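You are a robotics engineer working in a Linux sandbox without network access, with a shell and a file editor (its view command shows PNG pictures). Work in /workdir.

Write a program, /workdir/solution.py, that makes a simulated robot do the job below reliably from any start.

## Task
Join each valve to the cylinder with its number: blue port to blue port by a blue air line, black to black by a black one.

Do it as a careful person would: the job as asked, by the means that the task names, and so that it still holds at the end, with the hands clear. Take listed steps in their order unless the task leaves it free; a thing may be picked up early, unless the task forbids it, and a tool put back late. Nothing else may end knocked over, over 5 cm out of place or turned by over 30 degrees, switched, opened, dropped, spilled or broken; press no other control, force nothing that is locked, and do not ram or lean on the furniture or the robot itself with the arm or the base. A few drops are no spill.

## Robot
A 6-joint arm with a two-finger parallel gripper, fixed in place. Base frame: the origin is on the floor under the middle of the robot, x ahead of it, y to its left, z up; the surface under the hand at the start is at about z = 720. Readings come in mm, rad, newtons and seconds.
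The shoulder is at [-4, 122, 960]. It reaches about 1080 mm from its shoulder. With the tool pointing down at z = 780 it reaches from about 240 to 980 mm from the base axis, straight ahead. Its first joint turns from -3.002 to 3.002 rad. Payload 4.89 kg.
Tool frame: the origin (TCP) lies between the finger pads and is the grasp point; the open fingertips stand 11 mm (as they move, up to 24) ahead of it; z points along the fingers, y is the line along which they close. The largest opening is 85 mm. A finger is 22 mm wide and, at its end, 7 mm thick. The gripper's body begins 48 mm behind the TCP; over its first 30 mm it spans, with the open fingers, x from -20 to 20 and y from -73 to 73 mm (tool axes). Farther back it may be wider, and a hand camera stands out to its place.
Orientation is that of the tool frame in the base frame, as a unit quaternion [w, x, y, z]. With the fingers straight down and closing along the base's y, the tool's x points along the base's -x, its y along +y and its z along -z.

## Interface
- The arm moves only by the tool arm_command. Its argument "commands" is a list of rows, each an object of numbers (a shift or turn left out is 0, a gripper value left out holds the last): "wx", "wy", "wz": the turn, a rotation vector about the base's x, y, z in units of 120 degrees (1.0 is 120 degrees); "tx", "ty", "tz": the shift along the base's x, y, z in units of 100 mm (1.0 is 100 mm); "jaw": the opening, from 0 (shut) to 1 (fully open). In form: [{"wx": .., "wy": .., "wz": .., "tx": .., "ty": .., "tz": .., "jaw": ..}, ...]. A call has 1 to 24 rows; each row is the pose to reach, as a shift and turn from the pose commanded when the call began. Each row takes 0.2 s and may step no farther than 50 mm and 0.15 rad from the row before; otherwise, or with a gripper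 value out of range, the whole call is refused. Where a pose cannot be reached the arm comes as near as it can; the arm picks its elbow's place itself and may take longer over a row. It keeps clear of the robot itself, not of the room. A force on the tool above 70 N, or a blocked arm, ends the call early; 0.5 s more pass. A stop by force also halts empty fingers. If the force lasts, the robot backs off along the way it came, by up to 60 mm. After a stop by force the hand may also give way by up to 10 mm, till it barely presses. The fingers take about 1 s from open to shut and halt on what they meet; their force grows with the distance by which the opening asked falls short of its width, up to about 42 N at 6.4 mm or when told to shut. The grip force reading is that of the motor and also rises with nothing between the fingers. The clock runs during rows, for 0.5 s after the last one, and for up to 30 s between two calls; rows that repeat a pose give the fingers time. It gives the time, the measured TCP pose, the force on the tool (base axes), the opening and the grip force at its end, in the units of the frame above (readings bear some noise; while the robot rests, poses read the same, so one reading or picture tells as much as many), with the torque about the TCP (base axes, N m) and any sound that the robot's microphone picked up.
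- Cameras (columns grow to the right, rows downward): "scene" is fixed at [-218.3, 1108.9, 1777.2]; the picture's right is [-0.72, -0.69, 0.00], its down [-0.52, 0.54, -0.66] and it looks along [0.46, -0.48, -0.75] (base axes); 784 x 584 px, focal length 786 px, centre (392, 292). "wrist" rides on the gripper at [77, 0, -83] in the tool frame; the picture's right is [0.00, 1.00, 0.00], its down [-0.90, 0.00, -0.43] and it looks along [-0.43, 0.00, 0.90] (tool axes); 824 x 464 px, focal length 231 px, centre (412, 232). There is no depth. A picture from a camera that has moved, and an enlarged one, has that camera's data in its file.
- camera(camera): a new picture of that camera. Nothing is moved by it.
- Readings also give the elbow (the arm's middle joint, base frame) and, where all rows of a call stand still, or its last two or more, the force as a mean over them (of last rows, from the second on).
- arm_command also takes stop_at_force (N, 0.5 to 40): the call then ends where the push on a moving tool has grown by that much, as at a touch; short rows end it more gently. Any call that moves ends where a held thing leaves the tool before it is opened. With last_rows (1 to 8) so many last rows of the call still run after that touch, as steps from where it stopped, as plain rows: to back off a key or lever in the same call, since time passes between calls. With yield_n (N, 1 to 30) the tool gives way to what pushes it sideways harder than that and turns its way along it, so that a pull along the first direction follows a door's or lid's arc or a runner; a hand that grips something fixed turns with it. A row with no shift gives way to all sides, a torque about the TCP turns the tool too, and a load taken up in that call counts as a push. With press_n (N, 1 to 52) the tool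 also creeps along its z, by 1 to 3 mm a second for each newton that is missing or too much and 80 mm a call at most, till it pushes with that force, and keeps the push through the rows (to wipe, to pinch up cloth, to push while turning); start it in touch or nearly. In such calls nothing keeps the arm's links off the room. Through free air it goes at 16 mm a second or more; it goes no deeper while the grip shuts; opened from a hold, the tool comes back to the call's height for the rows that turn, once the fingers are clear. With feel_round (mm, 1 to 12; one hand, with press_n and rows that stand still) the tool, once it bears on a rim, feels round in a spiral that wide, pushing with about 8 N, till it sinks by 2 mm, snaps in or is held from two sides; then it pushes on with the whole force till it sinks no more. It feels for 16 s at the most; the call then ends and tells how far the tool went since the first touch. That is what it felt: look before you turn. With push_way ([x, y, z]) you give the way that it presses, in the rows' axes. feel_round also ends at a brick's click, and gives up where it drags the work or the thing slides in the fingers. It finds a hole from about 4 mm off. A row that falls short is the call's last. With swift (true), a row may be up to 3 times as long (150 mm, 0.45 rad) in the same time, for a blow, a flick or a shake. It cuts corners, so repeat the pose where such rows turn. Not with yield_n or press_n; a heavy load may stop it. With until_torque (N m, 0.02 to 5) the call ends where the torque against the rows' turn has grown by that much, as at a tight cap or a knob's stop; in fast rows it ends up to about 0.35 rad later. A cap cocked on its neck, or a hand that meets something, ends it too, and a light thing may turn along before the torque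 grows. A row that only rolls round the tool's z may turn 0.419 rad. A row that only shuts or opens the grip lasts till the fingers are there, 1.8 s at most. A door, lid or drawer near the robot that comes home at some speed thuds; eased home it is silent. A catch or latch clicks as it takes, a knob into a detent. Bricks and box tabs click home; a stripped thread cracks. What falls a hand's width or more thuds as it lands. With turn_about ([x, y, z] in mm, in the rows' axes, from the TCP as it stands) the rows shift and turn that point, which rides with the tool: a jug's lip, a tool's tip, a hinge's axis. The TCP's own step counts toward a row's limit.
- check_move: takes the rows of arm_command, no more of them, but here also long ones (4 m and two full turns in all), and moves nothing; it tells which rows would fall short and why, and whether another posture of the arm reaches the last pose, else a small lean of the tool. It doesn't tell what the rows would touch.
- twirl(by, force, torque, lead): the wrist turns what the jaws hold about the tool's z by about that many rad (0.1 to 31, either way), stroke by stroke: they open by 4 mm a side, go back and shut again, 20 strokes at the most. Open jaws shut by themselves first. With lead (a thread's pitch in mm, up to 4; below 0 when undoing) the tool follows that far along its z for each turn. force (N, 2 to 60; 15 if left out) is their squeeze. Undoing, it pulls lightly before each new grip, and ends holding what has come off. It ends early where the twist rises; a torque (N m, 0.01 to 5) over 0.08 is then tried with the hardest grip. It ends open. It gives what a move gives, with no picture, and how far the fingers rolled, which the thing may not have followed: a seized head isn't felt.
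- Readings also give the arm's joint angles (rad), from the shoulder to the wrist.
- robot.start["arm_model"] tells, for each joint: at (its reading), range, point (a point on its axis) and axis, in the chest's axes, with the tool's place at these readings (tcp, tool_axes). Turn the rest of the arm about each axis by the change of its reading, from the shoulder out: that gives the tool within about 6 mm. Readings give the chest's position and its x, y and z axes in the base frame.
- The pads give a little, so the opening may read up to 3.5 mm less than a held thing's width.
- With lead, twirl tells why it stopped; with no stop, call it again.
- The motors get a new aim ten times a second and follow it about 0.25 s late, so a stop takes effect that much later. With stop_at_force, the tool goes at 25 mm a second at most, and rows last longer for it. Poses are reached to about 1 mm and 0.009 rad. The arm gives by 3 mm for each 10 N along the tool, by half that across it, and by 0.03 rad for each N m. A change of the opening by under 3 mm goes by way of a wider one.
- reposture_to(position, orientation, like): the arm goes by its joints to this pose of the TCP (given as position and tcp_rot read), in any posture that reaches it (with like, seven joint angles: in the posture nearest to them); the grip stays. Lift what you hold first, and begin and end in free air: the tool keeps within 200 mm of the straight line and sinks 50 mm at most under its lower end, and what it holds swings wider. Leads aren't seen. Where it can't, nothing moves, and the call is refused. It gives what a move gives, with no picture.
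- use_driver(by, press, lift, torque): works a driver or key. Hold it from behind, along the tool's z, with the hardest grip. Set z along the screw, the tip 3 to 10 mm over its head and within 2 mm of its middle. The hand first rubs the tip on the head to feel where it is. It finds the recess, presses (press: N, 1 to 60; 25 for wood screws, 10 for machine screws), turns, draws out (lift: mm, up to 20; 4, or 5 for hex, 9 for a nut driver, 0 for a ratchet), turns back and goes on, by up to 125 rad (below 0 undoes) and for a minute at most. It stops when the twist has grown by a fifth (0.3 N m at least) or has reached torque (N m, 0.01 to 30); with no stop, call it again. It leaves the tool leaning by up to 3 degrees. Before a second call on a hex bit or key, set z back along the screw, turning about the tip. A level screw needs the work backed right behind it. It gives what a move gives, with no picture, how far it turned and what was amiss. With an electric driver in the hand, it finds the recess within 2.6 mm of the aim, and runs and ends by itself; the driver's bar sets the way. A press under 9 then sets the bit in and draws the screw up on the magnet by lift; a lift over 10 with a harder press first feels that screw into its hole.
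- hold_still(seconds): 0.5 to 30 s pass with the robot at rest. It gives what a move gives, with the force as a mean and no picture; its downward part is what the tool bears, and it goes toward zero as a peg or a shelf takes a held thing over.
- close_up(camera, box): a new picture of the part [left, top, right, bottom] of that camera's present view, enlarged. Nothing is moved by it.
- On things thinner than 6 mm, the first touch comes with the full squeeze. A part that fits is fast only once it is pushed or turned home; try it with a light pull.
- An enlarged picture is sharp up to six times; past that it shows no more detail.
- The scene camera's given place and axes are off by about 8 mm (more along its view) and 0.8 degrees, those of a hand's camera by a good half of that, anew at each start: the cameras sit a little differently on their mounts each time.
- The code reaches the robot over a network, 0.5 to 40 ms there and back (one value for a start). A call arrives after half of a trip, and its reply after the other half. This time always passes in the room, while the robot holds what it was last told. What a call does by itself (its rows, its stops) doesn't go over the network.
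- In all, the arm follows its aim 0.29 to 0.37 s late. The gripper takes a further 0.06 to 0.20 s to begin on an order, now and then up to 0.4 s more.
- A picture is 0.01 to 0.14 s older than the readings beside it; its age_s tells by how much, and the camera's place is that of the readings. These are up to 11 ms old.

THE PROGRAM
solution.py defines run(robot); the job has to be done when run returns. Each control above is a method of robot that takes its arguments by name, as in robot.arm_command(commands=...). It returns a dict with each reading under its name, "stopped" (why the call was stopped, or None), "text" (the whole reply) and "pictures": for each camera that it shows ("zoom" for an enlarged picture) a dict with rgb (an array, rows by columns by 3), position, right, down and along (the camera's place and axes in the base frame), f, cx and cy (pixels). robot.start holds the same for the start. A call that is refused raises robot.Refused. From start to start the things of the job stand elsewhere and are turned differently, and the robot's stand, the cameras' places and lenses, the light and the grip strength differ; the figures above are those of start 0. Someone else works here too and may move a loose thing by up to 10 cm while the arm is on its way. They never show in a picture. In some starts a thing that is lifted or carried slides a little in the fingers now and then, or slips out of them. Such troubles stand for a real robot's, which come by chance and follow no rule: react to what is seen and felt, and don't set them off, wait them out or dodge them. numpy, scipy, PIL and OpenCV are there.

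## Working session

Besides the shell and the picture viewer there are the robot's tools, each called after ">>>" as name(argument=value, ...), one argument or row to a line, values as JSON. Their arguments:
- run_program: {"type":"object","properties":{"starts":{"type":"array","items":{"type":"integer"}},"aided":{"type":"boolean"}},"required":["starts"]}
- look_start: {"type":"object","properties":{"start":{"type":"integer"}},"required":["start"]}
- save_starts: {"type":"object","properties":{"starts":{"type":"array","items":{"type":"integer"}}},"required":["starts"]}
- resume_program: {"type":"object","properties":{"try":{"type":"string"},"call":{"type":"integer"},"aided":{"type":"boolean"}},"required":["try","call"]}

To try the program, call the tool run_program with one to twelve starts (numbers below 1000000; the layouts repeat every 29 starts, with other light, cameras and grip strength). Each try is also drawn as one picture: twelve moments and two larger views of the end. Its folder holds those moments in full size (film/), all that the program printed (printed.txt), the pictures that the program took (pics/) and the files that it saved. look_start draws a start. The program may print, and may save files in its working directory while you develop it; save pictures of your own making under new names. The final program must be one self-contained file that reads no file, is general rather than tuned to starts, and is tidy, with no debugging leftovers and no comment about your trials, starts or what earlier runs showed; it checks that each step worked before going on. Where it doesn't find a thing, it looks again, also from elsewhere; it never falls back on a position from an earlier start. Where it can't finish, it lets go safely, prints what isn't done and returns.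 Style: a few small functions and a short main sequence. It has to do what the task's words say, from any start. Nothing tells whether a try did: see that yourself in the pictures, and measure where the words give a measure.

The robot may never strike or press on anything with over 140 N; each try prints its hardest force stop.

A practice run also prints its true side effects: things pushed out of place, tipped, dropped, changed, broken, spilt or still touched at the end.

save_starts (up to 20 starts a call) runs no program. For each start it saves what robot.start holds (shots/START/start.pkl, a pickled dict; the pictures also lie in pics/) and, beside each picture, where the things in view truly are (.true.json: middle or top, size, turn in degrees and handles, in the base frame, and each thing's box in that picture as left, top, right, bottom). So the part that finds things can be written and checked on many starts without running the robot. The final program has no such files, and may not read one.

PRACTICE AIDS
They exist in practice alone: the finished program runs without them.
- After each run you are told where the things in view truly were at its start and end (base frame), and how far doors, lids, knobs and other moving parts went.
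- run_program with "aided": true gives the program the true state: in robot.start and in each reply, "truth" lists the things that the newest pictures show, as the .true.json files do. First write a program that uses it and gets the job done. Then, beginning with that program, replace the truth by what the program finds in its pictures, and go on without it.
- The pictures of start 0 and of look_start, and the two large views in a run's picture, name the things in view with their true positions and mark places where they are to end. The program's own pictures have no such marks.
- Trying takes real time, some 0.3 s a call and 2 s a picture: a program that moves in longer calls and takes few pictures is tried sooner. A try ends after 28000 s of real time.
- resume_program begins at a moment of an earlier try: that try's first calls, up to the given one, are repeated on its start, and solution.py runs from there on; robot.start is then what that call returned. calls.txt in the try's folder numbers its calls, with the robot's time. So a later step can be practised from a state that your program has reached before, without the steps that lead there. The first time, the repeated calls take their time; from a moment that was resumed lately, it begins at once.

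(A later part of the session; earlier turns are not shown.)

```bash
cd /workdir; wc -l src/*; cat build.sh; cat src/a_base.py src/b_ports.py
```

```text
  332 src/a_base.py
  199 src/b_ports.py
  171 src/c_see.py
  144 src/d_hose.py
   66 src/e_pile.py
   60 src/e_web.py
  245 src/f_plan.py
  215 src/g_act.py
  234 src/h_main.py
 1666 total
#!/bin/sh
cd /workdir; python3 - "$@" <<'P'
import glob,sys
parts=[open(f).read().strip('\n') for f in sorted(glob.glob('src/*.py'))]
open('solution.py','w').write('\n\n\n'.join(parts)+'\n'+''.join(open(f).read() for f in sys.argv[1:]))
P
python3 -m py_compile solution.py && wc -l solution.py
"""Join each valve to the cylinder with its number, with one blue and one black air line.

The couplings lie flat and the ports face up. So a coupling is taken with the hand leaning over
its hose, swung upright and felt into its port. Lengths are in mm, angles in rad, forces in N.
"""
import collections
import contextlib
import functools
import itertools
from dataclasses import dataclass, field, replace

import cv2
import numpy as np
from scipy import ndimage, optimize
from scipy.spatial import cKDTree
from scipy.spatial.transform import Rotation

X, Y, UP = np.eye(3)
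DEG = np.pi / 180
COLOURS = ("blue", "black")

TABLE = 720.0
PORT_HEIGHT = 46.0              # over the table, roughly; each port is measured
PORT_GAP = 40.0                 # from a blue port to the black one beside it
LABEL_GAP, LABEL_DROP = 29.0, 9.0   # from a blue port to its number, sideways and down

# A coupling along its axis, from the middle of its body towards the stem.
CONE_END, BODY_REAR, BAND_REAR, BAND_FRONT, BODY_FRONT, STEM_END = -22.0, -12.0, 7.0, 10.0, 12.0, 24.0
BODY_RADIUS, STEM_RADIUS, HOSE_RADIUS = 7.0, 3.0, 2.0
SEAT = 12.0                     # a seated coupling's middle over its port

CAMERA_IN_TOOL = np.array([77.0, 0.0, -83.0])
CLEAR_VIEW = [206, 24, 618, 256]    # the part of the hand camera's picture above the fingers
JAW_SPAN = 85.0


class Trouble(Exception):
    """A step did not work out."""


# ---------------------------------------------------------------- geometry

def unit(v):
    return v / np.linalg.norm(v, axis=-1, keepdims=True)


def heading(angle):
    """The level unit vector at this angle from the base's x."""
    return np.stack([np.cos(angle), np.sin(angle), np.zeros_like(angle)], axis=-1)


def bearing(v):
    return np.arctan2(v[..., 1], v[..., 0])


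def wrap(angle):
    return (angle + np.pi) % (2 * np.pi) - np.pi


def at_height(point, z):
    return np.array([point[0], point[1], z])


def attitude(yaw, tilt, roll=0.0):
    """Tool axes with the camera on the side `yaw` and the fingers swung to that side by `tilt`."""
    return Rotation.from_euler("ZXY", [yaw, roll, -tilt]).as_matrix() * [1, -1, -1]


@dataclass
class Pose:
    position: np.ndarray
    axes: np.ndarray

    @classmethod
    def placing(cls, local, point, axes):
        """The pose with these axes that has the tool's point `local` at `point`."""
        return cls(point - axes @ local, axes)

    def world(self, local):
        return self.position + local @ self.axes.T

    def local(self, point):
        return (point - self.position) @ self.axes

    def shifted(self, by):
        return Pose(self.position + by, self.axes)

    def raised(self, z):
        """This pose, at that height or higher."""
        return self.shifted(UP * max(0.0, z - self.position[2]))

    def angles(self):
        """Yaw, tilt and roll, as `attitude` takes them."""
        yaw, roll, tilt = Rotation.from_matrix(self.axes * [1, -1, -1]).as_euler("ZXY")
        return np.array([yaw, -tilt, roll])


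@dataclass
class Grid:
    """A rectangle of points in space, used to redraw pictures at true scale."""
    origin: np.ndarray
    across: np.ndarray
    down: np.ndarray
    size: tuple
    scale: float

    @classmethod
    def around(cls, centre, across, down, size, scale):
        return cls(centre - (across * size[0] + down * size[1]) / 2, across, down, size, scale)

    @property
    def shape(self):
        return int(self.size[1] * self.scale) + 1, int(self.size[0] * self.scale) + 1

    def point(self, row, column):
        return self.origin + (np.multiply.outer(column, self.across) + np.multiply.outer(row, self.down)) / self.scale

    def points(self):
        return self.point(*np.indices(self.shape))

    def cell(self, points):
        """Rows and columns of these points."""
        offset = (points - self.origin) * self.scale
        return np.array([offset @ self.down, offset @ self.across])

    def read(self, image, points, order=1):
        return ndimage.map_coordinates(image, self.cell(points), order=order, mode="nearest")


# ---------------------------------------------------------------- pictures

@dataclass
class Picture:
    rgb: np.ndarray
    camera: Pose
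    focal: float
    centre: np.ndarray

    @classmethod
    def of(cls, data):
        axes = np.column_stack([data["right"], data["down"], data["along"]])
        camera = Pose(np.array(data["position"], float), Rotation.from_matrix(axes).as_matrix())
        return cls(np.asarray(data["rgb"], np.float32), camera, data["f"], np.array([data["cx"], data["cy"]]))

    def corrected(self, error):
        """This picture with its camera shifted and turned by `error`, in the camera's axes."""
        turn = Rotation.from_rotvec(error[3:]).as_matrix()
        return replace(self, camera=Pose(self.camera.world(error[:3]), self.camera.axes @ turn))

    def project(self, points):
        local = self.camera.local(points)
        return self.centre + self.focal * local[..., :2] / np.maximum(local[..., 2:], 1e-3)

    def sees(self, points):
        pixels = self.project(points)
        return ((pixels > 1) & (pixels < np.array(self.rgb.shape[1::-1]) - 1)).all(axis=-1)

    def sample(self, points, image=None):
        """The picture, or an image derived from it, where it shows these points."""
        image = self.rgb if image is None else image
        pixels = np.clip(self.project(points) - 0.5, -1e4, 1e4).astype(np.float32)
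        sheet = pixels.reshape(-1, pixels.shape[-2], 2)
        values = cv2.remap(image, sheet, None, cv2.INTER_LINEAR, borderMode=cv2.BORDER_REPLICATE)
        return values.reshape(pixels.shape[:-1] + image.shape[2:])


def blueness(rgb):
    return np.clip((rgb[..., 2] - rgb[..., 0]) / (rgb[..., 2] + 30), 0, 0.5) * 2


def annulus(inner, outer, reach, scale):
    """A filter that averages over a ring."""
    steps = int(reach * scale)
    radius = np.hypot(*np.mgrid[-steps:steps + 1, -steps:steps + 1]) / scale
    ring = ((radius >= inner) & (radius <= outer)).astype(np.float32)
    return ring / ring.sum()


def peaks(score, spacing, least, most):
    """Rows and columns of the highest local maxima, best first."""
    found = np.argwhere((score == ndimage.maximum_filter(score, spacing)) & (score > least))
    return found[np.argsort(-score[tuple(found.T)])[:most]]


# ---------------------------------------------------------------- the arm

class Kinematics:
    """Which poses the arm reaches in its present posture."""

    def __init__(self, start):
        model = start["arm_model"]
        points, axes = np.array(model["point"]), np.array(model["axis"])
        span = lambda a, b, axis: np.linalg.norm(np.cross(b - a, axis))
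        self.foot = points[0] + start["chest position"]
        self.stretch = span(points[1], points[3], axes[1]) + span(points[3], points[4], axes[1])
        self.offset = (points[5] - points[0]) @ axes[1]
        self.wrist_link = (points[6] - points[5]) @ -axes[5]
        self.hand_length = (np.array(model["tcp"]) - points[5]) @ axes[6]

    def solve(self, pose):
        """The first joint's angle, the last one's, and the two ends of the link between the wrist's bends."""
        wrist = pose.position - self.hand_length * pose.axes[:, 2]
        out = wrist - self.foot
        swing = bearing(out) - np.arcsin(min(1.0, self.offset / np.hypot(out[0], out[1])))
        link = unit(np.cross(pose.axes[:, 2], heading(swing + np.pi / 2)))
        spin = np.arctan2(-link @ pose.axes[:, 1], -link @ pose.axes[:, 0])
        return swing, spin, wrist, wrist - self.wrist_link * link

    def overreach(self, pose):
        swing, _, _, bend = self.solve(pose)
        return np.hypot((bend - self.foot) @ heading(swing), bend[2] - self.foot[2]) - (self.stretch - 14)

    def reaches(self, pose):
        swing, spin, _, bend = self.solve(pose)
        sideways = abs(pose.axes[:, 2] @ heading(swing + np.pi / 2))
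        return -560 < self.overreach(pose) < 0 and abs(spin) < 2.93 and sideways < 0.92 and bend[2] > TABLE + 130

    def drawn_in(self, pose):
        """The pose, brought towards the robot if it is too far out."""
        for _ in range(3):
            pose = pose.shifted(-max(0.0, self.overreach(pose) - 6) * heading(bearing(pose.position)))
        return pose

    def angles(self, pose):
        """The pose's angles, with the yaw counted so that no turn passes the last joint's stop."""
        swing = self.solve(pose)[0]
        yaw, tilt, roll = pose.angles()
        return np.array([swing + (yaw - swing) % (2 * np.pi), tilt, roll])

    def path(self, start, goal, step):
        """Poses from start to goal, `step` apart at most."""
        first, last = self.angles(start), self.angles(goal)
        turn = np.abs(last - first).sum()
        count = int(max(np.linalg.norm(goal.position - start.position) / step, turn / min(0.14, step / 60))) + 1
        while True:
            shares = np.arange(1, count + 1)[:, None] / count
            places = zip(start.position + shares * (goal.position - start.position), first + shares * (last - first))
            poses = [self.drawn_in(Pose(position, attitude(*angles))) for position, angles in places]
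            if np.linalg.norm(np.diff([pose.position for pose in [self.drawn_in(start), *poses]], axis=0), axis=1).max() < 47:
                return poses
            count += 2


class Arm:
    """Moves the hand and takes the hand camera's pictures."""

    def __init__(self, robot):
        self.robot = robot
        self.reading = robot.start
        self.kinematics = Kinematics(robot.start)
        self.camera_error = np.zeros(6)
        self.full_view = Picture.of(robot.start["pictures"]["wrist"])
        self.mount = Pose(self.pose.local(self.full_view.camera.position), self.pose.axes.T @ self.full_view.camera.axes)

    @property
    def pose(self):
        w, x, y, z = self.reading["tcp_rot"]
        return Pose(np.array(self.reading["position"], float), Rotation.from_quat([x, y, z, w]).as_matrix())

    @property
    def force(self):
        return np.array(self.reading.get("mean force", self.reading["contact_force"]))

    @property
    def opening(self):
        return self.reading["gripper_width"]

    def command(self, rows, **options):
        self.reading = self.robot.arm_command(commands=rows, **options)
        return not self.reading["stopped"]

    def move(self, *goals, step=45.0, jaw=None, settle=1, **options):
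        """Go through these poses; False if the move was stopped on its way."""
        poses = []
        for goal in goals:
            poses += self.kinematics.path(poses[-1] if poses else self.pose, goal, step)
        poses += poses[-1:] * settle
        base = self.pose
        for first in range(0, len(poses), 24):
            part = poses[first:first + 24]
            if not self.command([self.row(base, pose, jaw) for pose in part], **options):
                return False
            base = part[-1]
        return True

    @staticmethod
    def row(base, pose, jaw):
        shift = (pose.position - base.position) / 100
        turn = Rotation.from_matrix(pose.axes @ base.axes.T).as_rotvec() / (120 * DEG)
        row = dict(zip(("tx", "ty", "tz", "wx", "wy", "wz"), map(float, [*shift, *turn])))
        return row if jaw is None else dict(row, jaw=jaw / JAW_SPAN)

    def set_jaw(self, opening):
        self.command([{"jaw": opening / JAW_SPAN}] * 2)

    def zoom(self, box):
        self.reading = dict(self.reading, **self.robot.close_up(camera="wrist", box=[int(edge) for edge in box]))
        return Picture.of(self.reading["pictures"]["zoom"]).corrected(self.camera_error)

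    def look_at(self, points, margin):
        """An enlarged picture of these points and `margin` mm around them."""
        pose = self.pose
        view = replace(self.full_view, camera=Pose(pose.world(self.mount.position), pose.axes @ self.mount.axes))
        view = view.corrected(self.camera_error)
        points = np.reshape(points, (-1, 3))
        pixels = view.project(points)
        border = margin * view.focal / view.camera.local(points)[:, 2:]
        low, high = (pixels - border).min(axis=0), (pixels + border).max(axis=0)
        frame = np.array(view.rgb.shape[1::-1])
        size = frame * np.clip(((high - low) / frame).max(), 1 / 6, 1)
        corner = np.clip((low + high - size) / 2, 0, frame - size)
        return self.zoom([*corner, *corner + size])

    def viewpoint(self, target, distance, yaw, tilt):
        """A pose in reach from which the camera sees the target, above the fingers, or None."""
        sight = unit(np.array([-0.13, 0.0, 1.0]))
        for lean in np.arange(0, 50, 5) * DEG:
            inward = Rotation.from_rotvec(lean * heading(bearing(target) - np.pi / 2)).as_matrix()
            pose = Pose.placing(CAMERA_IN_TOOL + sight * distance, target, inward @ attitude(yaw, tilt))
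            if self.kinematics.reaches(pose):
                return pose
        return None

    def tour(self, stations, subject=None, margin=0.0):
        """Pictures of the subject's points, or of all that is in clear view, from each viewpoint in reach."""
        pictures = []
        for pose in filter(None, itertools.starmap(self.viewpoint, stations)):
            if self.move(pose, jaw=JAW_SPAN, settle=0 if subject is None else 1):
                pictures.append(self.zoom(CLEAR_VIEW) if subject is None else self.look_at(subject, margin))
        return pictures


# ---------------------------------------------------------------- ports and their numbers

# Yaw and tilt in degrees, distance, and how far to the side of the ports the camera aims.
CALIBRATION_VIEWS = [(0, -15, 400, 0), (0, 0, 300, 220), (90, 0, 300, 200), (90, 25, 260, -100),
                     (0, 18, 240, 0), (-90, 25, 260, 100), (-90, 0, 300, -200), (0, 0, 300, -220)]


@dataclass
class Bench:
    """The ports, by block (0 valves, 1 cylinders), colour and place in the row."""
    ports: np.ndarray
    partner: np.ndarray = None      # for each valve, the cylinder with its number
    plugged: set = field(default_factory=set)   # (block, colour, place) of the ports that have a coupling
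    bare: list = None               # pictures from before any line was plugged in
    web: np.ndarray = field(default_factory=lambda: np.zeros((0, 3)))   # points in the plugged hoses

    def mate(self, key):
        """The port that is to be joined to this one."""
        block, colour, place = key
        return 1 - block, colour, int(np.argsort(self.partner)[place] if block else self.partner[place])

    def enclosed(self, key):
        """Whether other ports stand on all sides of this one."""
        block, colour, place = key
        return 0 < place < 3 and np.linalg.norm(self.ports[block, :, place] - self.centre, axis=1).argmin() == colour

    def roof(self, points):
        """The height up to which things may stand under these points."""
        beyond = (self.ports[0, 0].mean(axis=0) - points) @ self.across
        return np.select([beyond < -55, beyond < 90], [TABLE + 15, self.ports[0, ..., 2].max()], self.ports[..., 2].max())

    def relief(self, points):
        """The height of the blocks over the table if they reach to these points, or else inf."""
        ports = self.ports.reshape(-1, 3)
        distance, nearest = cKDTree(ports[:, :2]).query(points[..., :2])
        in_line = np.abs((points - ports[nearest]) @ self.along) < 22
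        return np.where(distance > 85, np.inf, np.where(in_line, ports[nearest, 2] - TABLE, 24.0))

    @property
    def centre(self):
        return self.ports.mean(axis=(0, 1, 2))

    @property
    def along(self):
        return unit((self.ports[:, :, -1] - self.ports[:, :, 0]).mean(axis=(0, 1)) * [1, 1, 0])

    @property
    def across(self):
        return np.cross(UP, self.along)


def find_rows(picture):
    """Two parallel rows of four blue rings, the closer-set one first, or None."""
    grid = Grid.around(UP * (TABLE + PORT_HEIGHT), X, Y, (2200, 2200), 1.0)
    points = grid.points()
    blue = picture.sample(points, blueness(picture.rgb)) * picture.sees(points)
    score = cv2.filter2D(blue, -1, annulus(4.5, 8, 20, 1) - annulus(0, 3, 20, 1) / 2 - annulus(13, 19, 20, 1))
    cells = peaks(score, 15, 0.12, 60)
    rings, strength = grid.point(*cells.T), score[tuple(cells.T)]
    rows = []
    for first, last in itertools.combinations(rings, 2):
        misses = np.linalg.norm(np.linspace(first, last, 4)[:, None] - rings, axis=2)
        if 35 < np.linalg.norm(last - first) / 3 < 90 and misses.min(axis=1).max() < 4:
            members = misses.argmin(axis=1)
            rows.append((strength[members].sum(), rings[members]))
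    rows.sort(key=lambda row: -row[0])
    for (_, one), (_, other) in itertools.combinations(rows, 2):
        way, gap = unit(one[3] - one[0]), other.mean(axis=0) - one.mean(axis=0)
        if abs(unit(other[3] - other[0]) @ way) > 0.97 and abs(gap @ way) < 80 and 100 < np.linalg.norm(gap) < 260:
            way = way * np.sign(np.cross(one.mean(axis=0), way)[2])
            pair = [row[np.argsort(row @ way)] for row in (one, other)]
            return np.array(sorted(pair, key=lambda row: np.linalg.norm(row[3] - row[0])))
    return None


def search_rows(arm):
    """The blue ports, roughly: from the first pictures, or else by looking around."""
    for data in arm.robot.start["pictures"].values():
        rows = find_rows(Picture.of(data))
        if rows is not None:
            return rows
    ahead = bearing(arm.pose.position)
    for way in ahead + np.array([0, 20, -20, 40, -40, 60, -60]) * DEG:
        for rows in map(find_rows, arm.tour([(680 * heading(way) + UP * TABLE, 450, way + np.pi, 0.0)])):
            if rows is not None:
                return rows
    raise Trouble("the valves and cylinders were not found")


def find_ring(picture, guess, colour, reach):
    """The middle of a port near the guess and level with it, or None."""
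    grid = Grid.around(guess, X, Y, (2 * reach + 24, 2 * reach + 24), 3.0)
    rgb = picture.sample(grid.points())
    collar = blueness(rgb) if colour == "blue" else -np.log(rgb.mean(axis=2) + 20)
    pattern = annulus(4.6, 8.2, 12, 3) - (annulus(3.2, 4.2, 12, 3) + annulus(9.5, 12, 12, 3)) / 2
    match = cv2.matchTemplate(collar, pattern, cv2.TM_CCOEFF_NORMED)
    centre = grid.point(*np.array(np.unravel_index(match.argmax(), match.shape)) + pattern.shape[0] // 2)
    ways, radii = heading(np.arange(48) * np.pi / 24), np.arange(3.0, 6.0, 0.05)
    terms = np.column_stack([ways[:, :2], np.ones(len(ways))])
    red = np.ascontiguousarray(picture.rgb[..., 0])
    for _ in range(4):
        profile = picture.sample(centre + ways[:, None] * radii[:, None], red)
        fall = np.clip(-ndimage.gaussian_filter1d(profile, 3, order=1), 1e-3, None) ** 3
        edge = fall @ radii / fall.sum(axis=1)
        fit = np.linalg.lstsq(terms, edge, rcond=None)[0]
        centre = centre + [fit[0], fit[1], 0]
    is_round = np.std(edge - terms @ fit) < 0.2 and 3.8 < fit[2] < 4.9
    return centre if is_round and picture.sees(centre + ways * 6).all() else None


def sightings(pictures, guesses, colour, reach):
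    """(picture, port, pixel) for every port that a picture shows clearly."""
    found = []
    for (i, picture), (k, guess) in itertools.product(enumerate(pictures), enumerate(guesses)):
        centre = find_ring(picture, guess, colour, reach)
        if centre is not None:
            found.append((i, k, picture.project(centre)))
    return found


def adjust(pictures, seen, guesses):
    """The camera's mounting error and the ports' places that best explain the sightings."""
    def misses(unknown):
        ports = unknown[6:].reshape(-1, 3)
        pixels = [picture.corrected(unknown[:6]).project(ports) for picture in pictures]
        return np.concatenate([unknown[:3] / 40, unknown[3:6] * 15, (ports - guesses).ravel() / 200,
                               *[pixels[i][k] - pixel for i, k, pixel in seen]])

    start = np.concatenate([np.zeros(6), guesses.ravel()])
    best = optimize.least_squares(misses, start, loss="soft_l1", f_scale=0.4, x_scale="jac").x
    return best[:6], best[6:].reshape(-1, 3)


def black_beside(pictures, row):
    """Where the black ports of a row of blue ones should be: on its darker side."""
    side = np.cross(UP, unit(row[3] - row[0])) * PORT_GAP
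    collar = 6.3 * heading(np.arange(12) * np.pi / 6)
    shade = lambda ports: np.median([picture.sample(ports[:, None] + collar) for picture in pictures])
    return min(row + side, row - side, key=shade)


def digit(picture, blue, black):
    """The number beside a pair of ports, cut out and brought to a standard size, or None."""
    down = unit((blue - black) * [1, 1, 0])
    grid = Grid.around(blue + down * LABEL_GAP - UP * LABEL_DROP, np.cross(UP, down), down, (30, 30), 4.0)
    if not picture.sees(grid.points()).all():
        return None
    grey = picture.sample(grid.points()).mean(axis=2)
    middle = grey[24:-24, 24:-24]
    marks, count = ndimage.label(grey < (np.percentile(middle, 3) + np.percentile(middle, 85)) / 2)
    sizes = np.bincount(marks.ravel(), minlength=count + 1)
    sizes[np.unique([0, *marks[[0, -1]].ravel(), *marks[:, [0, -1]].ravel()])] = 0
    rows, columns = np.nonzero(marks == sizes.argmax())
    if not sizes.any() or not 11 < np.ptp(rows) / grid.scale < 19:
        return None
    mark = (marks == sizes.argmax()).astype(np.float32)
    height = int(np.ptp(rows)) + 1
    mark = cv2.getRectSubPix(mark, (height, height), ((columns.min() + columns.max()) / 2, (rows.min() + rows.max()) / 2))
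    mark = cv2.GaussianBlur(cv2.resize(mark, (24, 24), interpolation=cv2.INTER_AREA), (0, 0), 0.8)
    return unit((mark - mark.mean()).ravel())


def match_numbers(pictures, ports):
    """For each valve the cylinder whose number looks the same, or None if that isn't plain."""
    digits = np.zeros((2, 4, 24 * 24))
    for block, place in np.ndindex(2, 4):
        views = [digit(picture, *ports[block, :, place]) for picture in pictures]
        views = [view for view in views if view is not None]
        if not views:
            return None
        digits[block, place] = unit(np.median(views, axis=0))
    likeness = digits[0] @ digits[1].T
    partner = likeness.argmax(axis=1)
    return partner if len(set(partner)) == 4 and likeness.max(axis=1).min() > 0.8 else None


def measure_bench(arm):
    """Look at the blocks from several sides; this also calibrates the hand camera."""
    rows = search_rows(arm)
    facing = bearing(rows[0, 3] - rows[0, 0]) + np.pi / 2
    closer = map(find_rows, arm.tour([(rows.mean(axis=(0, 1)), 330, facing, 10 * DEG)], rows, 60))
    blue = next((found for found in closer if found is not None), rows).reshape(-1, 3)
    pictures = []
    for ahead in facing + np.array([0, 20, -20]) * DEG:
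        pictures += arm.tour([(blue.mean(axis=0) + aside * heading(ahead + (yaw + 90) * DEG), distance, ahead + yaw * DEG, tilt * DEG)
                              for yaw, tilt, distance, aside in CALIBRATION_VIEWS], blue, 40)
        error, blue = adjust(pictures, sightings(pictures, blue, "blue", 16), blue)
        true = [picture.corrected(error) for picture in pictures]
        black = np.concatenate([black_beside(true, row) for row in blue.reshape(2, 4, 3)])
        seen = sightings(true, blue, "blue", 3) + [(i, k + 8, at) for i, k, at in sightings(true, black, "black", 3)]
        error, ports = adjust(pictures, seen, np.concatenate([blue, black]))
        ports = ports.reshape(2, 2, 4, 3).swapaxes(0, 1)
        partner = match_numbers(true, ports)
        if partner is not None and np.bincount([k for _, k, _ in seen], minlength=16).min() >= 2:
            arm.camera_error, arm.table = error, table_colour(pictures)
            return Bench(ports, partner)
    raise Trouble("the ports or their numbers could not be made out")
```

```bash
cd /workdir; cat src/c_see.py src/d_hose.py src/e_pile.py src/e_web.py
```

```text
# ---------------------------------------------------------------- couplings

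@dataclass
class Coupling:
    centre: np.ndarray      # the middle of the body
    axis: np.ndarray        # towards the stem
    clarity: float = 0.0    # how well the pictures show its outline

    def at(self, along):
        return self.centre + np.multiply.outer(along, self.axis)

    def distance(self, points, rear, front):
        """How far these points are from a stretch of the axis."""
        along = np.clip((points - self.centre) @ self.axis, rear, front)
        return np.linalg.norm(points - self.at(along), axis=-1)

    def settled(self):
        """The coupling laid flat on the table, unless it is plainly raised."""
        if self.centre[2] > TABLE + BODY_RADIUS + 2 or abs(self.axis[2]) > 0.14:
            return self
        return replace(self, centre=at_height(self.centre, TABLE + BODY_RADIUS), axis=heading(bearing(self.axis)))


def table_colour(pictures):
    pixels = np.concatenate([picture.rgb[::4, ::4].reshape(-1, 3) for picture in pictures])
    pixels = pixels[(pixels[:, 0] > 1.08 * pixels[:, 2]) & (pixels[:, 0] < 1.6 * pixels[:, 2])]
    return np.median(pixels[pixels[:, 1] >= np.percentile(pixels[:, 1], 30)], axis=0)


@dataclass
class View(Picture):
    """A picture prepared for one colour of line."""
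    layers: np.ndarray      # red, green and blue as log shades of the table, and how much a pixel has the colour
    relief: np.ndarray      # stands out by about 1 on a hose of the colour


def prepared(pictures, colour, table):
    views = []
    for picture in pictures:
        shade = cv2.GaussianBlur(picture.rgb, (0, 0), 0.6) / table
        log = np.log(shade + 0.12)
        blue = np.clip(((shade[..., 2] - shade[..., 0]) / (shade[..., 2] + 0.15) - 0.2) / 0.3, 0, 1)
        black = np.clip((0.72 - shade.mean(axis=2)) / 0.3, 0, 1) * (1 - blue)
        share, relief = (blue, log[..., 2] - log[..., 0]) if colour == "blue" else (black, -log.max(axis=2))
        views.append(View(picture.rgb, picture.camera, picture.focal, picture.centre, np.dstack([log, share]), np.dstack([np.minimum(1.5 * share, 1), relief / 0.3])))
    return views


def coupling_outline():
    """Points on a coupling's edges.

    Columns: along the axis, sideways, towards the camera if that is behind the point, the same if
    it is ahead, the step across the edge (along, sideways), and whether that step leaves the colour.
    """
    rows = []
    depth = lambda radius, side: np.sqrt(radius ** 2 - side ** 2)
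    for side in np.linspace(-5.4, 5.4, 9):
        rows += [(BAND_REAR, side, depth(7.1, side), depth(7.1, side), 1, 0, 1),
                 (BAND_FRONT, side, depth(7.1, side), depth(7.1, side), -1, 0, 1)]
    for side in np.linspace(-3.2, 3.2, 6):
        rows.append((BODY_REAR, side, depth(4.5, side), depth(BODY_RADIUS, side), -1, 0, 1))
    for side in np.linspace(-1.8, 1.8, 3):
        rows += [(BODY_FRONT, side, depth(BODY_RADIUS, side), depth(STEM_RADIUS, side), 1, 0, 1),
                 (STEM_END, side, depth(2.8, side), -depth(2.8, side), 1, 0, 0),
                 (CONE_END, side / 2, depth(HOSE_RADIUS, side / 2), depth(3.2, side / 2), 1, 0, 1)]
    for sign in (-1, 1):
        rows += [(BODY_REAR, sign * 5.6, -4.2, 4.2, -1, 0, 1), (BODY_FRONT, sign * 5.0, 4.9, -4.9, 1, 0, 1)]
        rows += [(along, sign * BODY_RADIUS, 0, 0, 0, sign, 1) for along in np.linspace(-10, 5, 7)]
        rows += [(along, sign * STEM_RADIUS, 0, 0, 0, sign, 0) for along in np.linspace(16, 22.5, 5)]
        rows += [(along, sign * (6.06 + 0.13 * along), 0, 0, 0, sign, 0) for along in np.linspace(-21, -15, 4)]
    return np.array(rows)


OUTLINE = coupling_outline()


def outline_match(view, centres, axes, width):
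    """How well a view shows a coupling at each of these poses, from 0 to 1."""
    along, side, behind, ahead, step_along, step_side, coloured = OUTLINE.T
    sight = view.camera.position - centres
    sideways = unit(np.cross(axes, sight))
    towards = np.cross(sideways, axes)
    height = np.where((sight * axes).sum(axis=1)[:, None] > along, ahead, behind)
    axes, sideways, towards = axes[:, None], sideways[:, None], towards[:, None]
    points = centres[:, None] + along[:, None] * axes + side[:, None] * sideways + height[..., None] * towards
    step = width * (step_along[:, None] * axes + step_side[:, None] * sideways)
    change = view.sample(points - step, view.layers) - view.sample(points + step, view.layers)
    contrast = np.tanh(np.linalg.norm(change[..., :3], axis=2) / 0.6)
    return (np.where(coloured, (contrast + change[..., 3]) / 2, contrast) * view.sees(points)).mean(axis=1)


def fit_coupling(views, guess, shifts, turns, widths, tries=60):
    """The coupling near the guess that the views show best.

    `shifts` and `turns` list the vectors by which its middle and its axis may well be off,
    `widths` over how many mm the edges are judged, round by round.
    """
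    freedom = np.array([[*shift, 0, 0, 0] for shift in shifts] + [[0, 0, 0, *turn] for turn in turns])
    random = np.random.default_rng(0)
    mean, spread = np.zeros(len(freedom)), np.eye(len(freedom))
    for step in widths:
        trials = np.vstack([mean, random.multivariate_normal(mean, spread, tries * len(freedom))])
        change = trials @ freedom
        centres, axes = guess.centre + change[:, :3], unit(guess.axis + change[:, 3:])
        score = np.mean([outline_match(view, centres, axes, step) for view in views], axis=0)
        best = np.argsort(0.002 * (trials ** 2).sum(axis=1) - score)[:6 * len(freedom)]
        mean, spread = trials[best].mean(axis=0), 1.3 * np.cov(trials[best].T) + 0.08 * spread
    return Coupling(centres[best[0]], axes[best[0]], score[best[0]])


def fit_lying(views, guess, reach):
    """Fit a coupling that lies on the table; several views also tell its height and slope."""
    sideways = unit(np.cross(UP, guess.axis))
    shifts, turns = [reach * guess.axis, reach * sideways], [0.06 * reach * sideways]
    if len(views) > 1:
        shifts, turns = shifts + [2.0 * UP], turns + [0.1 * UP]
    return fit_coupling(views, guess, shifts, turns, np.geomspace(1.2, 0.6, 6))


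def fit_either_way(views, guess, reach):
    """The same, allowing that the guess is back to front."""
    found = fit_lying(views, guess, reach)
    return max(found, fit_lying(views, Coupling(found.centre, -found.axis), reach), key=lambda coupling: coupling.clarity)


def refit(fit, views, guess, normal, aside):
    """The better fit: near the guess, or after a wide search in the plane with this normal."""
    square = np.cross(normal, guess.axis)
    rough = fit_coupling(views, guess, [6 * guess.axis, aside * square], [0.4 * square], [1.4], tries=2500)
    return max(fit(guess), fit(rough), key=lambda coupling: coupling.clarity)


def fused(views, points):
    """The colour's layer at these points, in each view that sees them (else nan)."""
    return np.array([np.where(view.sees(points), view.sample(points, view.layers)[..., 3], np.nan) for view in views])


def mean_seen(layers):
    return np.nansum(layers, axis=0) / np.maximum(np.isfinite(layers).sum(axis=0), 1)


def rough_poses(height):
    """Offsets and axes that a coupling may have whose body is found this high over the table."""
    poses = []
    for way, pitch in itertools.product(heading(np.arange(24) * np.pi / 12), np.array([-45, -20, 0, 20, 45, 65]) * DEG):
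        axis = way * np.cos(pitch) - UP * np.sin(pitch)
        poses += [(along * axis, axis) for along in (-1, 1, 3, 5) if height + min(STEM_END * axis[2], CONE_END * -axis[2]) > -2]
    return np.moveaxis(poses, 1, 0)


def find_couplings(views, grid, region):
    """All couplings of the views' colour that rest on this region of the table, or are held over it by hoses."""
    points = grid.points() + np.arange(BODY_RADIUS, 56, 8)[:, None, None, None] * UP
    pattern = annulus(0, 6, 18, grid.scale) - 0.7 * annulus(12, 18, 18, grid.scale)
    blob = np.array([cv2.filter2D(mean_seen(fused(views, level)).astype(np.float32), -1, pattern) * region for level in points])
    cells = np.unique(np.concatenate([peaks(blob[:1], 9, 0.3, 20), peaks(blob, (3, 9, 9), 0.3, 30)]), axis=0)
    candidates = []
    for point in points[tuple(cells.T)]:
        offsets, axes = rough_poses(point[2] - TABLE)
        seeing = [view for view in views if view.sees(point + 20 * axes).all()]
        if len(seeing) >= (2 if point[2] < TABLE + 10 else 3):
            score = np.mean([outline_match(view, point + offsets, axes, 1.4) for view in seeing], axis=0)
            candidates.append((score.max(), seeing, Coupling(point + offsets[score.argmax()], axes[score.argmax()])))
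    fits, couplings = [], []
    for score, seeing, guess in sorted(candidates, key=lambda candidate: -candidate[0]):
        if score > 0.2 and all(fit.distance(guess.centre, CONE_END, STEM_END) > 9 for fit in fits if fit.clarity > 0.44):
            fits.append(fit_either_way(seeing, guess, 1.5))
    for fit in sorted(fits, key=lambda fit: -fit.clarity):
        if fit.clarity > 0.31 and all(other.distance(fit.centre, -5, 5) > 10 for other in couplings):
            couplings.append(fit.settled())
    return couplings
# ---------------------------------------------------------------- hoses

HOSE_LENGTH, HOSE_STEP = 398.0, 5.0
HOSE_TURNS = np.array(list(itertools.product([0, 0.06, -0.06, 0.15, -0.15, 0.28, -0.28, 0.44, -0.44],
                                             [0, 0.09, -0.09, 0.24, -0.24])))
KINKS = np.concatenate([size * heading(np.arange(12) * np.pi / 6)[:, :2] for size in (0.7, 1.3)])   # may be just behind a coupling


@dataclass
class Line:
    ends: tuple             # two couplings; the second is None where the hose was lost from sight
    hose: np.ndarray        # points along its middle, from the first end to the second
    score: float
    lead: float = 0.0

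    @property
    def points(self):
        """Points along the hose and its couplings."""
        first, last = [[] if end is None else end.at(np.arange(CONE_END + 4, STEM_END, 4)) for end in self.ends]
        return np.array([*first[::-1], *self.hose, *last])


def hose_match(views, points, ways):
    """How well the views show a hose through these points in these directions, up to 1."""
    total, count = np.zeros(len(points)), np.zeros(len(points))
    for view in views:
        seen = view.sees(points)
        if seen.any():
            side = unit(np.cross(ways[seen], view.camera.position - points[seen]))
            share, relief = view.sample(points[seen] + np.multiply.outer([-3.6, -0.9, 0.9, 3.6], side), view.relief).T
            edges = np.tanh(relief[:, 1:3].min(axis=1, keepdims=True) - relief[:, [0, 3]])
            total[seen] += (0.6 * edges.max(axis=1) + 0.4 * edges.min(axis=1)) * share[:, 1:3].mean(axis=1)
            count += seen
    return total / (count + 0.3)


def best_per_cell(keys, most):
    """Indices of the first `most` rows of each kind."""
    codes = np.floor(keys).astype(np.int64) @ 1021 ** np.arange(keys.shape[1])
    order = np.argsort(codes, kind="stable")
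    rank = np.arange(len(order)) - np.searchsorted(codes[order], codes[order])
    return np.sort(order[rank < most])


def follow_hose(views, start):
    """A beam search along the hose to past its middle. For each step: points, directions, scores, forerunners."""
    points, ways, scores, recent = start.at([CONE_END]), -start.axis[None], np.zeros(1), np.ones(1)
    steps = [(points, ways, scores, [0])]
    for length in np.arange(0, 0.68 * HOSE_LENGTH, HOSE_STEP):
        side = unit(np.cross(ways, UP + 0.01 * X))
        turns = np.concatenate([HOSE_TURNS, KINKS]) if length < 40 else HOSE_TURNS
        turned = unit(ways[:, None] + turns @ np.stack([side, np.cross(side, ways)], axis=1)).reshape(-1, 3)
        before = np.repeat(np.arange(len(points)), len(turns))
        reached = points[before] + HOSE_STEP * turned
        match = hose_match(views, reached - turned, turned)
        stiffness = 1.2 if length == 0 or abs(length - HOSE_LENGTH / 2) < 40 else 5.0
        bending = np.tile(np.minimum(stiffness * (turns ** 2).sum(axis=1), 1.3), len(points))
        total = scores[before] + match - bending - 0.004 * np.clip(np.abs(reached[:, 2] - TABLE - HOSE_RADIUS), 0, 12)
        lately = 0.7 * recent[before] + 0.3 * match
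        keep = np.argsort(-total)
        keep = keep[lately[keep] > 0.12]
        keep = keep[best_per_cell(np.column_stack([reached[keep] / 1.5, turned[keep] / 0.2]), 1)]
        keep = keep[best_per_cell(np.column_stack([reached[keep] / 8, turned[keep] / 0.5]), 3)]
        keep = keep[np.argsort(-lately[keep] - 0.04 * total[keep])[:130]]
        if not len(keep):
            break
        points, ways, scores, recent = reached[keep], turned[keep], total[keep], lately[keep]
        steps.append((points, ways, scores, before[keep]))
    return steps


def course(steps, count, index):
    """The points that led to this one, back to the coupling."""
    for points, _, _, before in steps[count::-1]:
        yield points[index]
        index = before[index]


def line_between(ends, searches):
    """The best hose of the right length in which the searches from two couplings meet, or None."""
    tips = []
    for steps in searches:
        rows = [np.column_stack([*step[:3], np.full(len(step[0]), count), np.arange(len(step[0]))])
                for count, step in enumerate(steps) if count * HOSE_STEP > 0.28 * HOSE_LENGTH]
        tips.append(np.concatenate([np.zeros((0, 9)), *rows]))
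    close = cKDTree(tips[0][:, :3]).sparse_distance_matrix(cKDTree(tips[1][:, :3]), 3.0, output_type="ndarray")
    one, other = tips[0][close["i"]], tips[1][close["j"]]
    gap, way = other[:, :3] - one[:, :3], one[:, 3:6]
    ahead, counts = (gap * way).sum(axis=1), one[:, 7] + other[:, 7]
    excess = counts * HOSE_STEP + ahead - HOSE_LENGTH
    kink = ((way + other[:, 3:6]) ** 2).sum(axis=1)
    worth = (one[:, 6] + other[:, 6] - 5 * kink - (close["v"] ** 2 - ahead ** 2) / 3 - (excess / 6) ** 2) / counts
    if not (worth > 0.2).any():
        return None
    halves = [list(course(steps, *tip[worth.argmax(), 7:].astype(int))) for steps, tip in zip(searches, (one, other))]
    return Line(ends, np.array(halves[0][::-1] + halves[1][1:]), worth.max())


def pairings(indices, options):
    """All ways to pair off these indices by the options, leaving any of them out."""
    if not indices:
        yield []
        return
    first, rest = indices[0], indices[1:]
    yield from pairings(rest, options)
    for other in rest:
        if (first, other) in options:
            for pairs in pairings([index for index in rest if index != other], options):
                yield [(first, other), *pairs]


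def crossings(line, other):
    """How far the line lies above the other one, at each place where they cross."""
    own, others = line.points, other.points
    distance, nearest = cKDTree(others[:, :2]).query(own[:, :2])
    places, count = ndimage.label(distance < 3.5)
    return [np.mean((own[:, 2] - others[nearest, 2])[places == place + 1]) for place in range(count)]


def loose_line(end, steps):
    """The hose behind a coupling for as far as it is plain to see; None if neither of them is plain."""
    count = np.argmax([scores.max() - 0.35 * count for count, (_, _, scores, _) in enumerate(steps)])
    scores = steps[count][2]
    hose = np.array(list(course(steps, count, scores.argmax()))[::-1])
    return Line((end, None), hose, scores.max() / max(count, 1)) if count > 10 or end.clarity > 0.39 else None


def find_lines(views, couplings):
    """The lines that these couplings belong to; a whole line gets its lead over the best pairing without it."""
    searches = [follow_hose(views, coupling) for coupling in couplings]
    options = {(i, k): line_between((couplings[i], couplings[k]), (searches[i], searches[k]))
               for i, k in itertools.combinations(range(len(couplings)), 2)}
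    options = {pair: line for pair, line in options.items() if line is not None and line.score > 0.3}
    shared = {(one, other): np.mean(cKDTree(options[one].hose).query(options[other].hose)[0] < 3)
              for one, other in itertools.combinations(options, 2)}

    def worth(pairs):
        return sum(options[pair].score - 0.2 for pair in pairs) - 0.6 * sum(map(shared.get, itertools.combinations(pairs, 2)))

    ranked = sorted(pairings(list(range(len(couplings))), options), key=worth, reverse=True)
    best = ranked[0]
    lines = [replace(options[pair], lead=worth(best) - worth(next(pairs for pairs in ranked if pair not in pairs))) for pair in best]
    single = [loose_line(couplings[i], searches[i]) for i in range(len(couplings)) if not any(i in pair for pair in best)]
    return lines + [line for line in single if line is not None]
# ---------------------------------------------------------------- the pile of lines

TALL = 58.0     # the height taken for anything on the table that is neither a line nor a block

# Where the camera aims (towards the robot, away from the blocks) and the hand's tilt in degrees.
PILE_VIEWS = [(150, 170, -8), (0, 190, -16), (-150, 170, -8), (-150, 370, 16), (0, 340, 22), (150, 370, 16)]


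@dataclass
class Pile:
    """The loose lines of one colour and what lies around them."""
    lines: list
    grid: Grid
    fixed: np.ndarray       # the height over the table of all that must not be touched
    hoses: np.ndarray       # where hoses lie on the table
    room: np.ndarray        # how far it is to the table's edge or to a fixed thing

    @property
    def couplings(self):
        return [end for line in self.lines for end in line.ends if end is not None]

    def room_at(self, points):
        """The least room that any of these points has."""
        return self.grid.read(self.room, np.reshape(points, (-1, 3))).min()

    def burden(self, line):
        """At how many places this line lies under another one; a doubtful place counts half."""
        heights = [height for other in self.lines if other is not line for height in crossings(line, other)]
        return np.clip(0.5 - np.array(heights) / 4, 0, 1).sum()


def map_table(views, grid, bench):
    """An empty pile with its maps. The grid's rows run towards the robot."""
    points = grid.points()
    bare = np.zeros(grid.shape, bool)
    for view in views:
        red, green, blue, _ = np.moveaxis(cv2.GaussianBlur(view.sample(points, view.layers), (0, 0), 1.2), 2, 0)
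        bare |= view.sees(points) & (np.abs(blue - red) < 0.07) & (np.abs(green - red) < 0.05) & (np.abs(green) < 0.45)
    disc = lambda radius: (annulus(0, radius, radius, grid.scale) > 0).astype(np.uint8)
    bare = cv2.morphologyEx(bare.astype(np.uint8), cv2.MORPH_OPEN, disc(3))
    tall = cv2.morphologyEx(1 - bare, cv2.MORPH_OPEN, disc(14)) > 0
    edge = np.nonzero(bare.mean(axis=1) > 0.3)[0].max() - 3
    tall[edge:] = True
    room = ndimage.distance_transform_edt(~tall) / grid.scale
    tall[edge:] = False
    fixed = np.zeros(grid.shape)
    fixed[tall] = np.minimum(TALL, bench.relief(points[tall]))
    for key in bench.plugged:
        fixed[np.linalg.norm((points - bench.ports[key])[..., :2], axis=2) < 10] = bench.ports[key][2] + SEAT - CONE_END - TABLE
    return Pile([], grid, fixed, mean_seen(fused(views, points + UP * HOSE_RADIUS)) > 0.6, room)


def photograph_pile(arm, bench, outward, shift):
    return arm.tour([(at_height(bench.centre + across * bench.across + out * outward + shift, TABLE), 390, bearing(-outward), tilt * DEG)
                     for across, out, tilt in PILE_VIEWS])


def read_pile(views, bench, outward, anchors=()):
    """The lines on one side of the blocks; `anchors` are plugged couplings whose hoses may lead there."""
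    grid = Grid.around(at_height(bench.centre + 290 * outward, TABLE), bench.along, bench.across, (640, 700), 1.0)
    pile = map_table(views, grid, bench)
    open_table = (ndimage.minimum_filter(pile.fixed, 15) == 0) & ((grid.points() - bench.centre) @ outward > 60)
    couplings = [coupling for coupling in find_couplings(views, grid, open_table)
                 if coupling.clarity > 0.38 or pile.room_at(coupling.centre) > 22]
    lines = find_lines(views, couplings[:10] + list(anchors))
    return replace(pile, lines=[line for line in lines if all(line.ends[0] is not anchor for anchor in anchors)])
# ---------------------------------------------------------------- the hoses over the blocks

WEB_VIEWS = [(-135, -26), (-50, -26), (0, 7), (50, -26), (135, -26)]    # yaw and tilt in degrees


def photograph_bench(arm, bench):
    sides = [(bearing(-bench.centre) + yaw * DEG, tilt * DEG) for yaw, tilt in WEB_VIEWS]
    return arm.tour([(bench.centre + 30 * UP - 90 * tilt * heading(yaw), 370, yaw, tilt) for yaw, tilt in sides],
                    bench.ports + 30 * UP, 45)


def changes(picture, bench):
    """Two images: where a hose shows that the bare bench lacks, and where one may be."""
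    bare = min(bench.bare, key=lambda view: np.linalg.norm(view.camera.position - picture.camera.position))
    rows, columns = np.indices(picture.rgb.shape[:2]) + 0.5
    rays = np.dstack([(np.dstack([columns, rows]) - picture.centre) / picture.focal, np.ones_like(rows)]) @ picture.camera.axes.T
    points = picture.camera.position + rays * (bench.centre[2] - picture.camera.position[2]) / np.minimum(rays[..., 2:], -0.1)
    now, before = (np.log(cv2.GaussianBlur(rgb, (0, 0), 0.6) + 15) for rgb in (picture.rgb, bare.sample(points)))
    before += np.median(now - before, axis=(0, 1))
    square, usual = np.ones((3, 3), np.uint8), np.percentile(now, 70, axis=(0, 1))
    black = np.clip(((usual - now).min(axis=2) - 0.45) / 0.3, 0, 1)
    blue = np.clip(((now - usual) @ [-1, 0, 1] - 0.35) / 0.3, 0, 1)
    darker = (cv2.erode(before, square) - now).min(axis=2)
    bluer = now @ [-1, 0, 1] - cv2.dilate(before @ [-1, 0, 1], square)
    shows = np.clip(np.maximum(black * darker, blue * bluer) / 0.35, 0, 1)
    return shows, cv2.dilate(np.max([black, blue, darker / 0.7], axis=0), square)


def read_web(pictures, bench):
    """Points, 2 mm apart, in all that has come to be over the blocks since they were bare."""
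    floor = Grid.around(bench.centre, bench.along, bench.across, (400, 320), 0.5).points()
    points = np.concatenate([floor.reshape(-1, 3) + height * UP for height in range(-10, 200, 2)])
    votes = np.zeros(len(points))
    for picture in pictures:
        shows, may = changes(picture, bench)
        pixels = picture.project(points).T[::-1] - 0.5
        keep = ndimage.map_coordinates(may, pixels, order=1, cval=1.0) > 0.5
        points, votes = points[keep], votes[keep] + ndimage.map_coordinates(shows, pixels[:, keep], order=1)
    return points[votes > 0.45 * len(pictures)]


def column(points, port, radius, low, high):
    """Those of the points that lie over a port, between these heights."""
    offset = points - port
    return points[(np.hypot(offset[:, 0], offset[:, 1]) < radius) & (offset[:, 2] > low) & (offset[:, 2] < high)]


def seated(port):
    return Coupling(port + SEAT * UP, -UP)


def standing(views, bench, key):
    """How far over its seat a coupling stands in this port, or None if the port is empty."""
    port, heights = bench.ports[key], np.arange(-3, 12, 0.5)
    centres, axes = seated(port).centre + np.outer(heights, UP), np.tile(-UP, (len(heights), 1))
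    score = np.mean([outline_match(view, centres, axes, 1.0) for view in views], axis=0)
    filled = len(column(bench.web, port, 7, 10, 23))
    log('standing', key, filled, score.max(), heights[score.argmax()]) if key in bench.plugged and (filled < 30 or score.max() < 0.33 or heights[score.argmax()] > 2) or key not in bench.plugged and (filled > 10 or score.max() > 0.32) else None
    there = filled > 10 if key in bench.plugged else filled > 30 and score.max() > 0.34
    return heights[(score - 0.008 * np.abs(heights)).argmax()] if there else None
```

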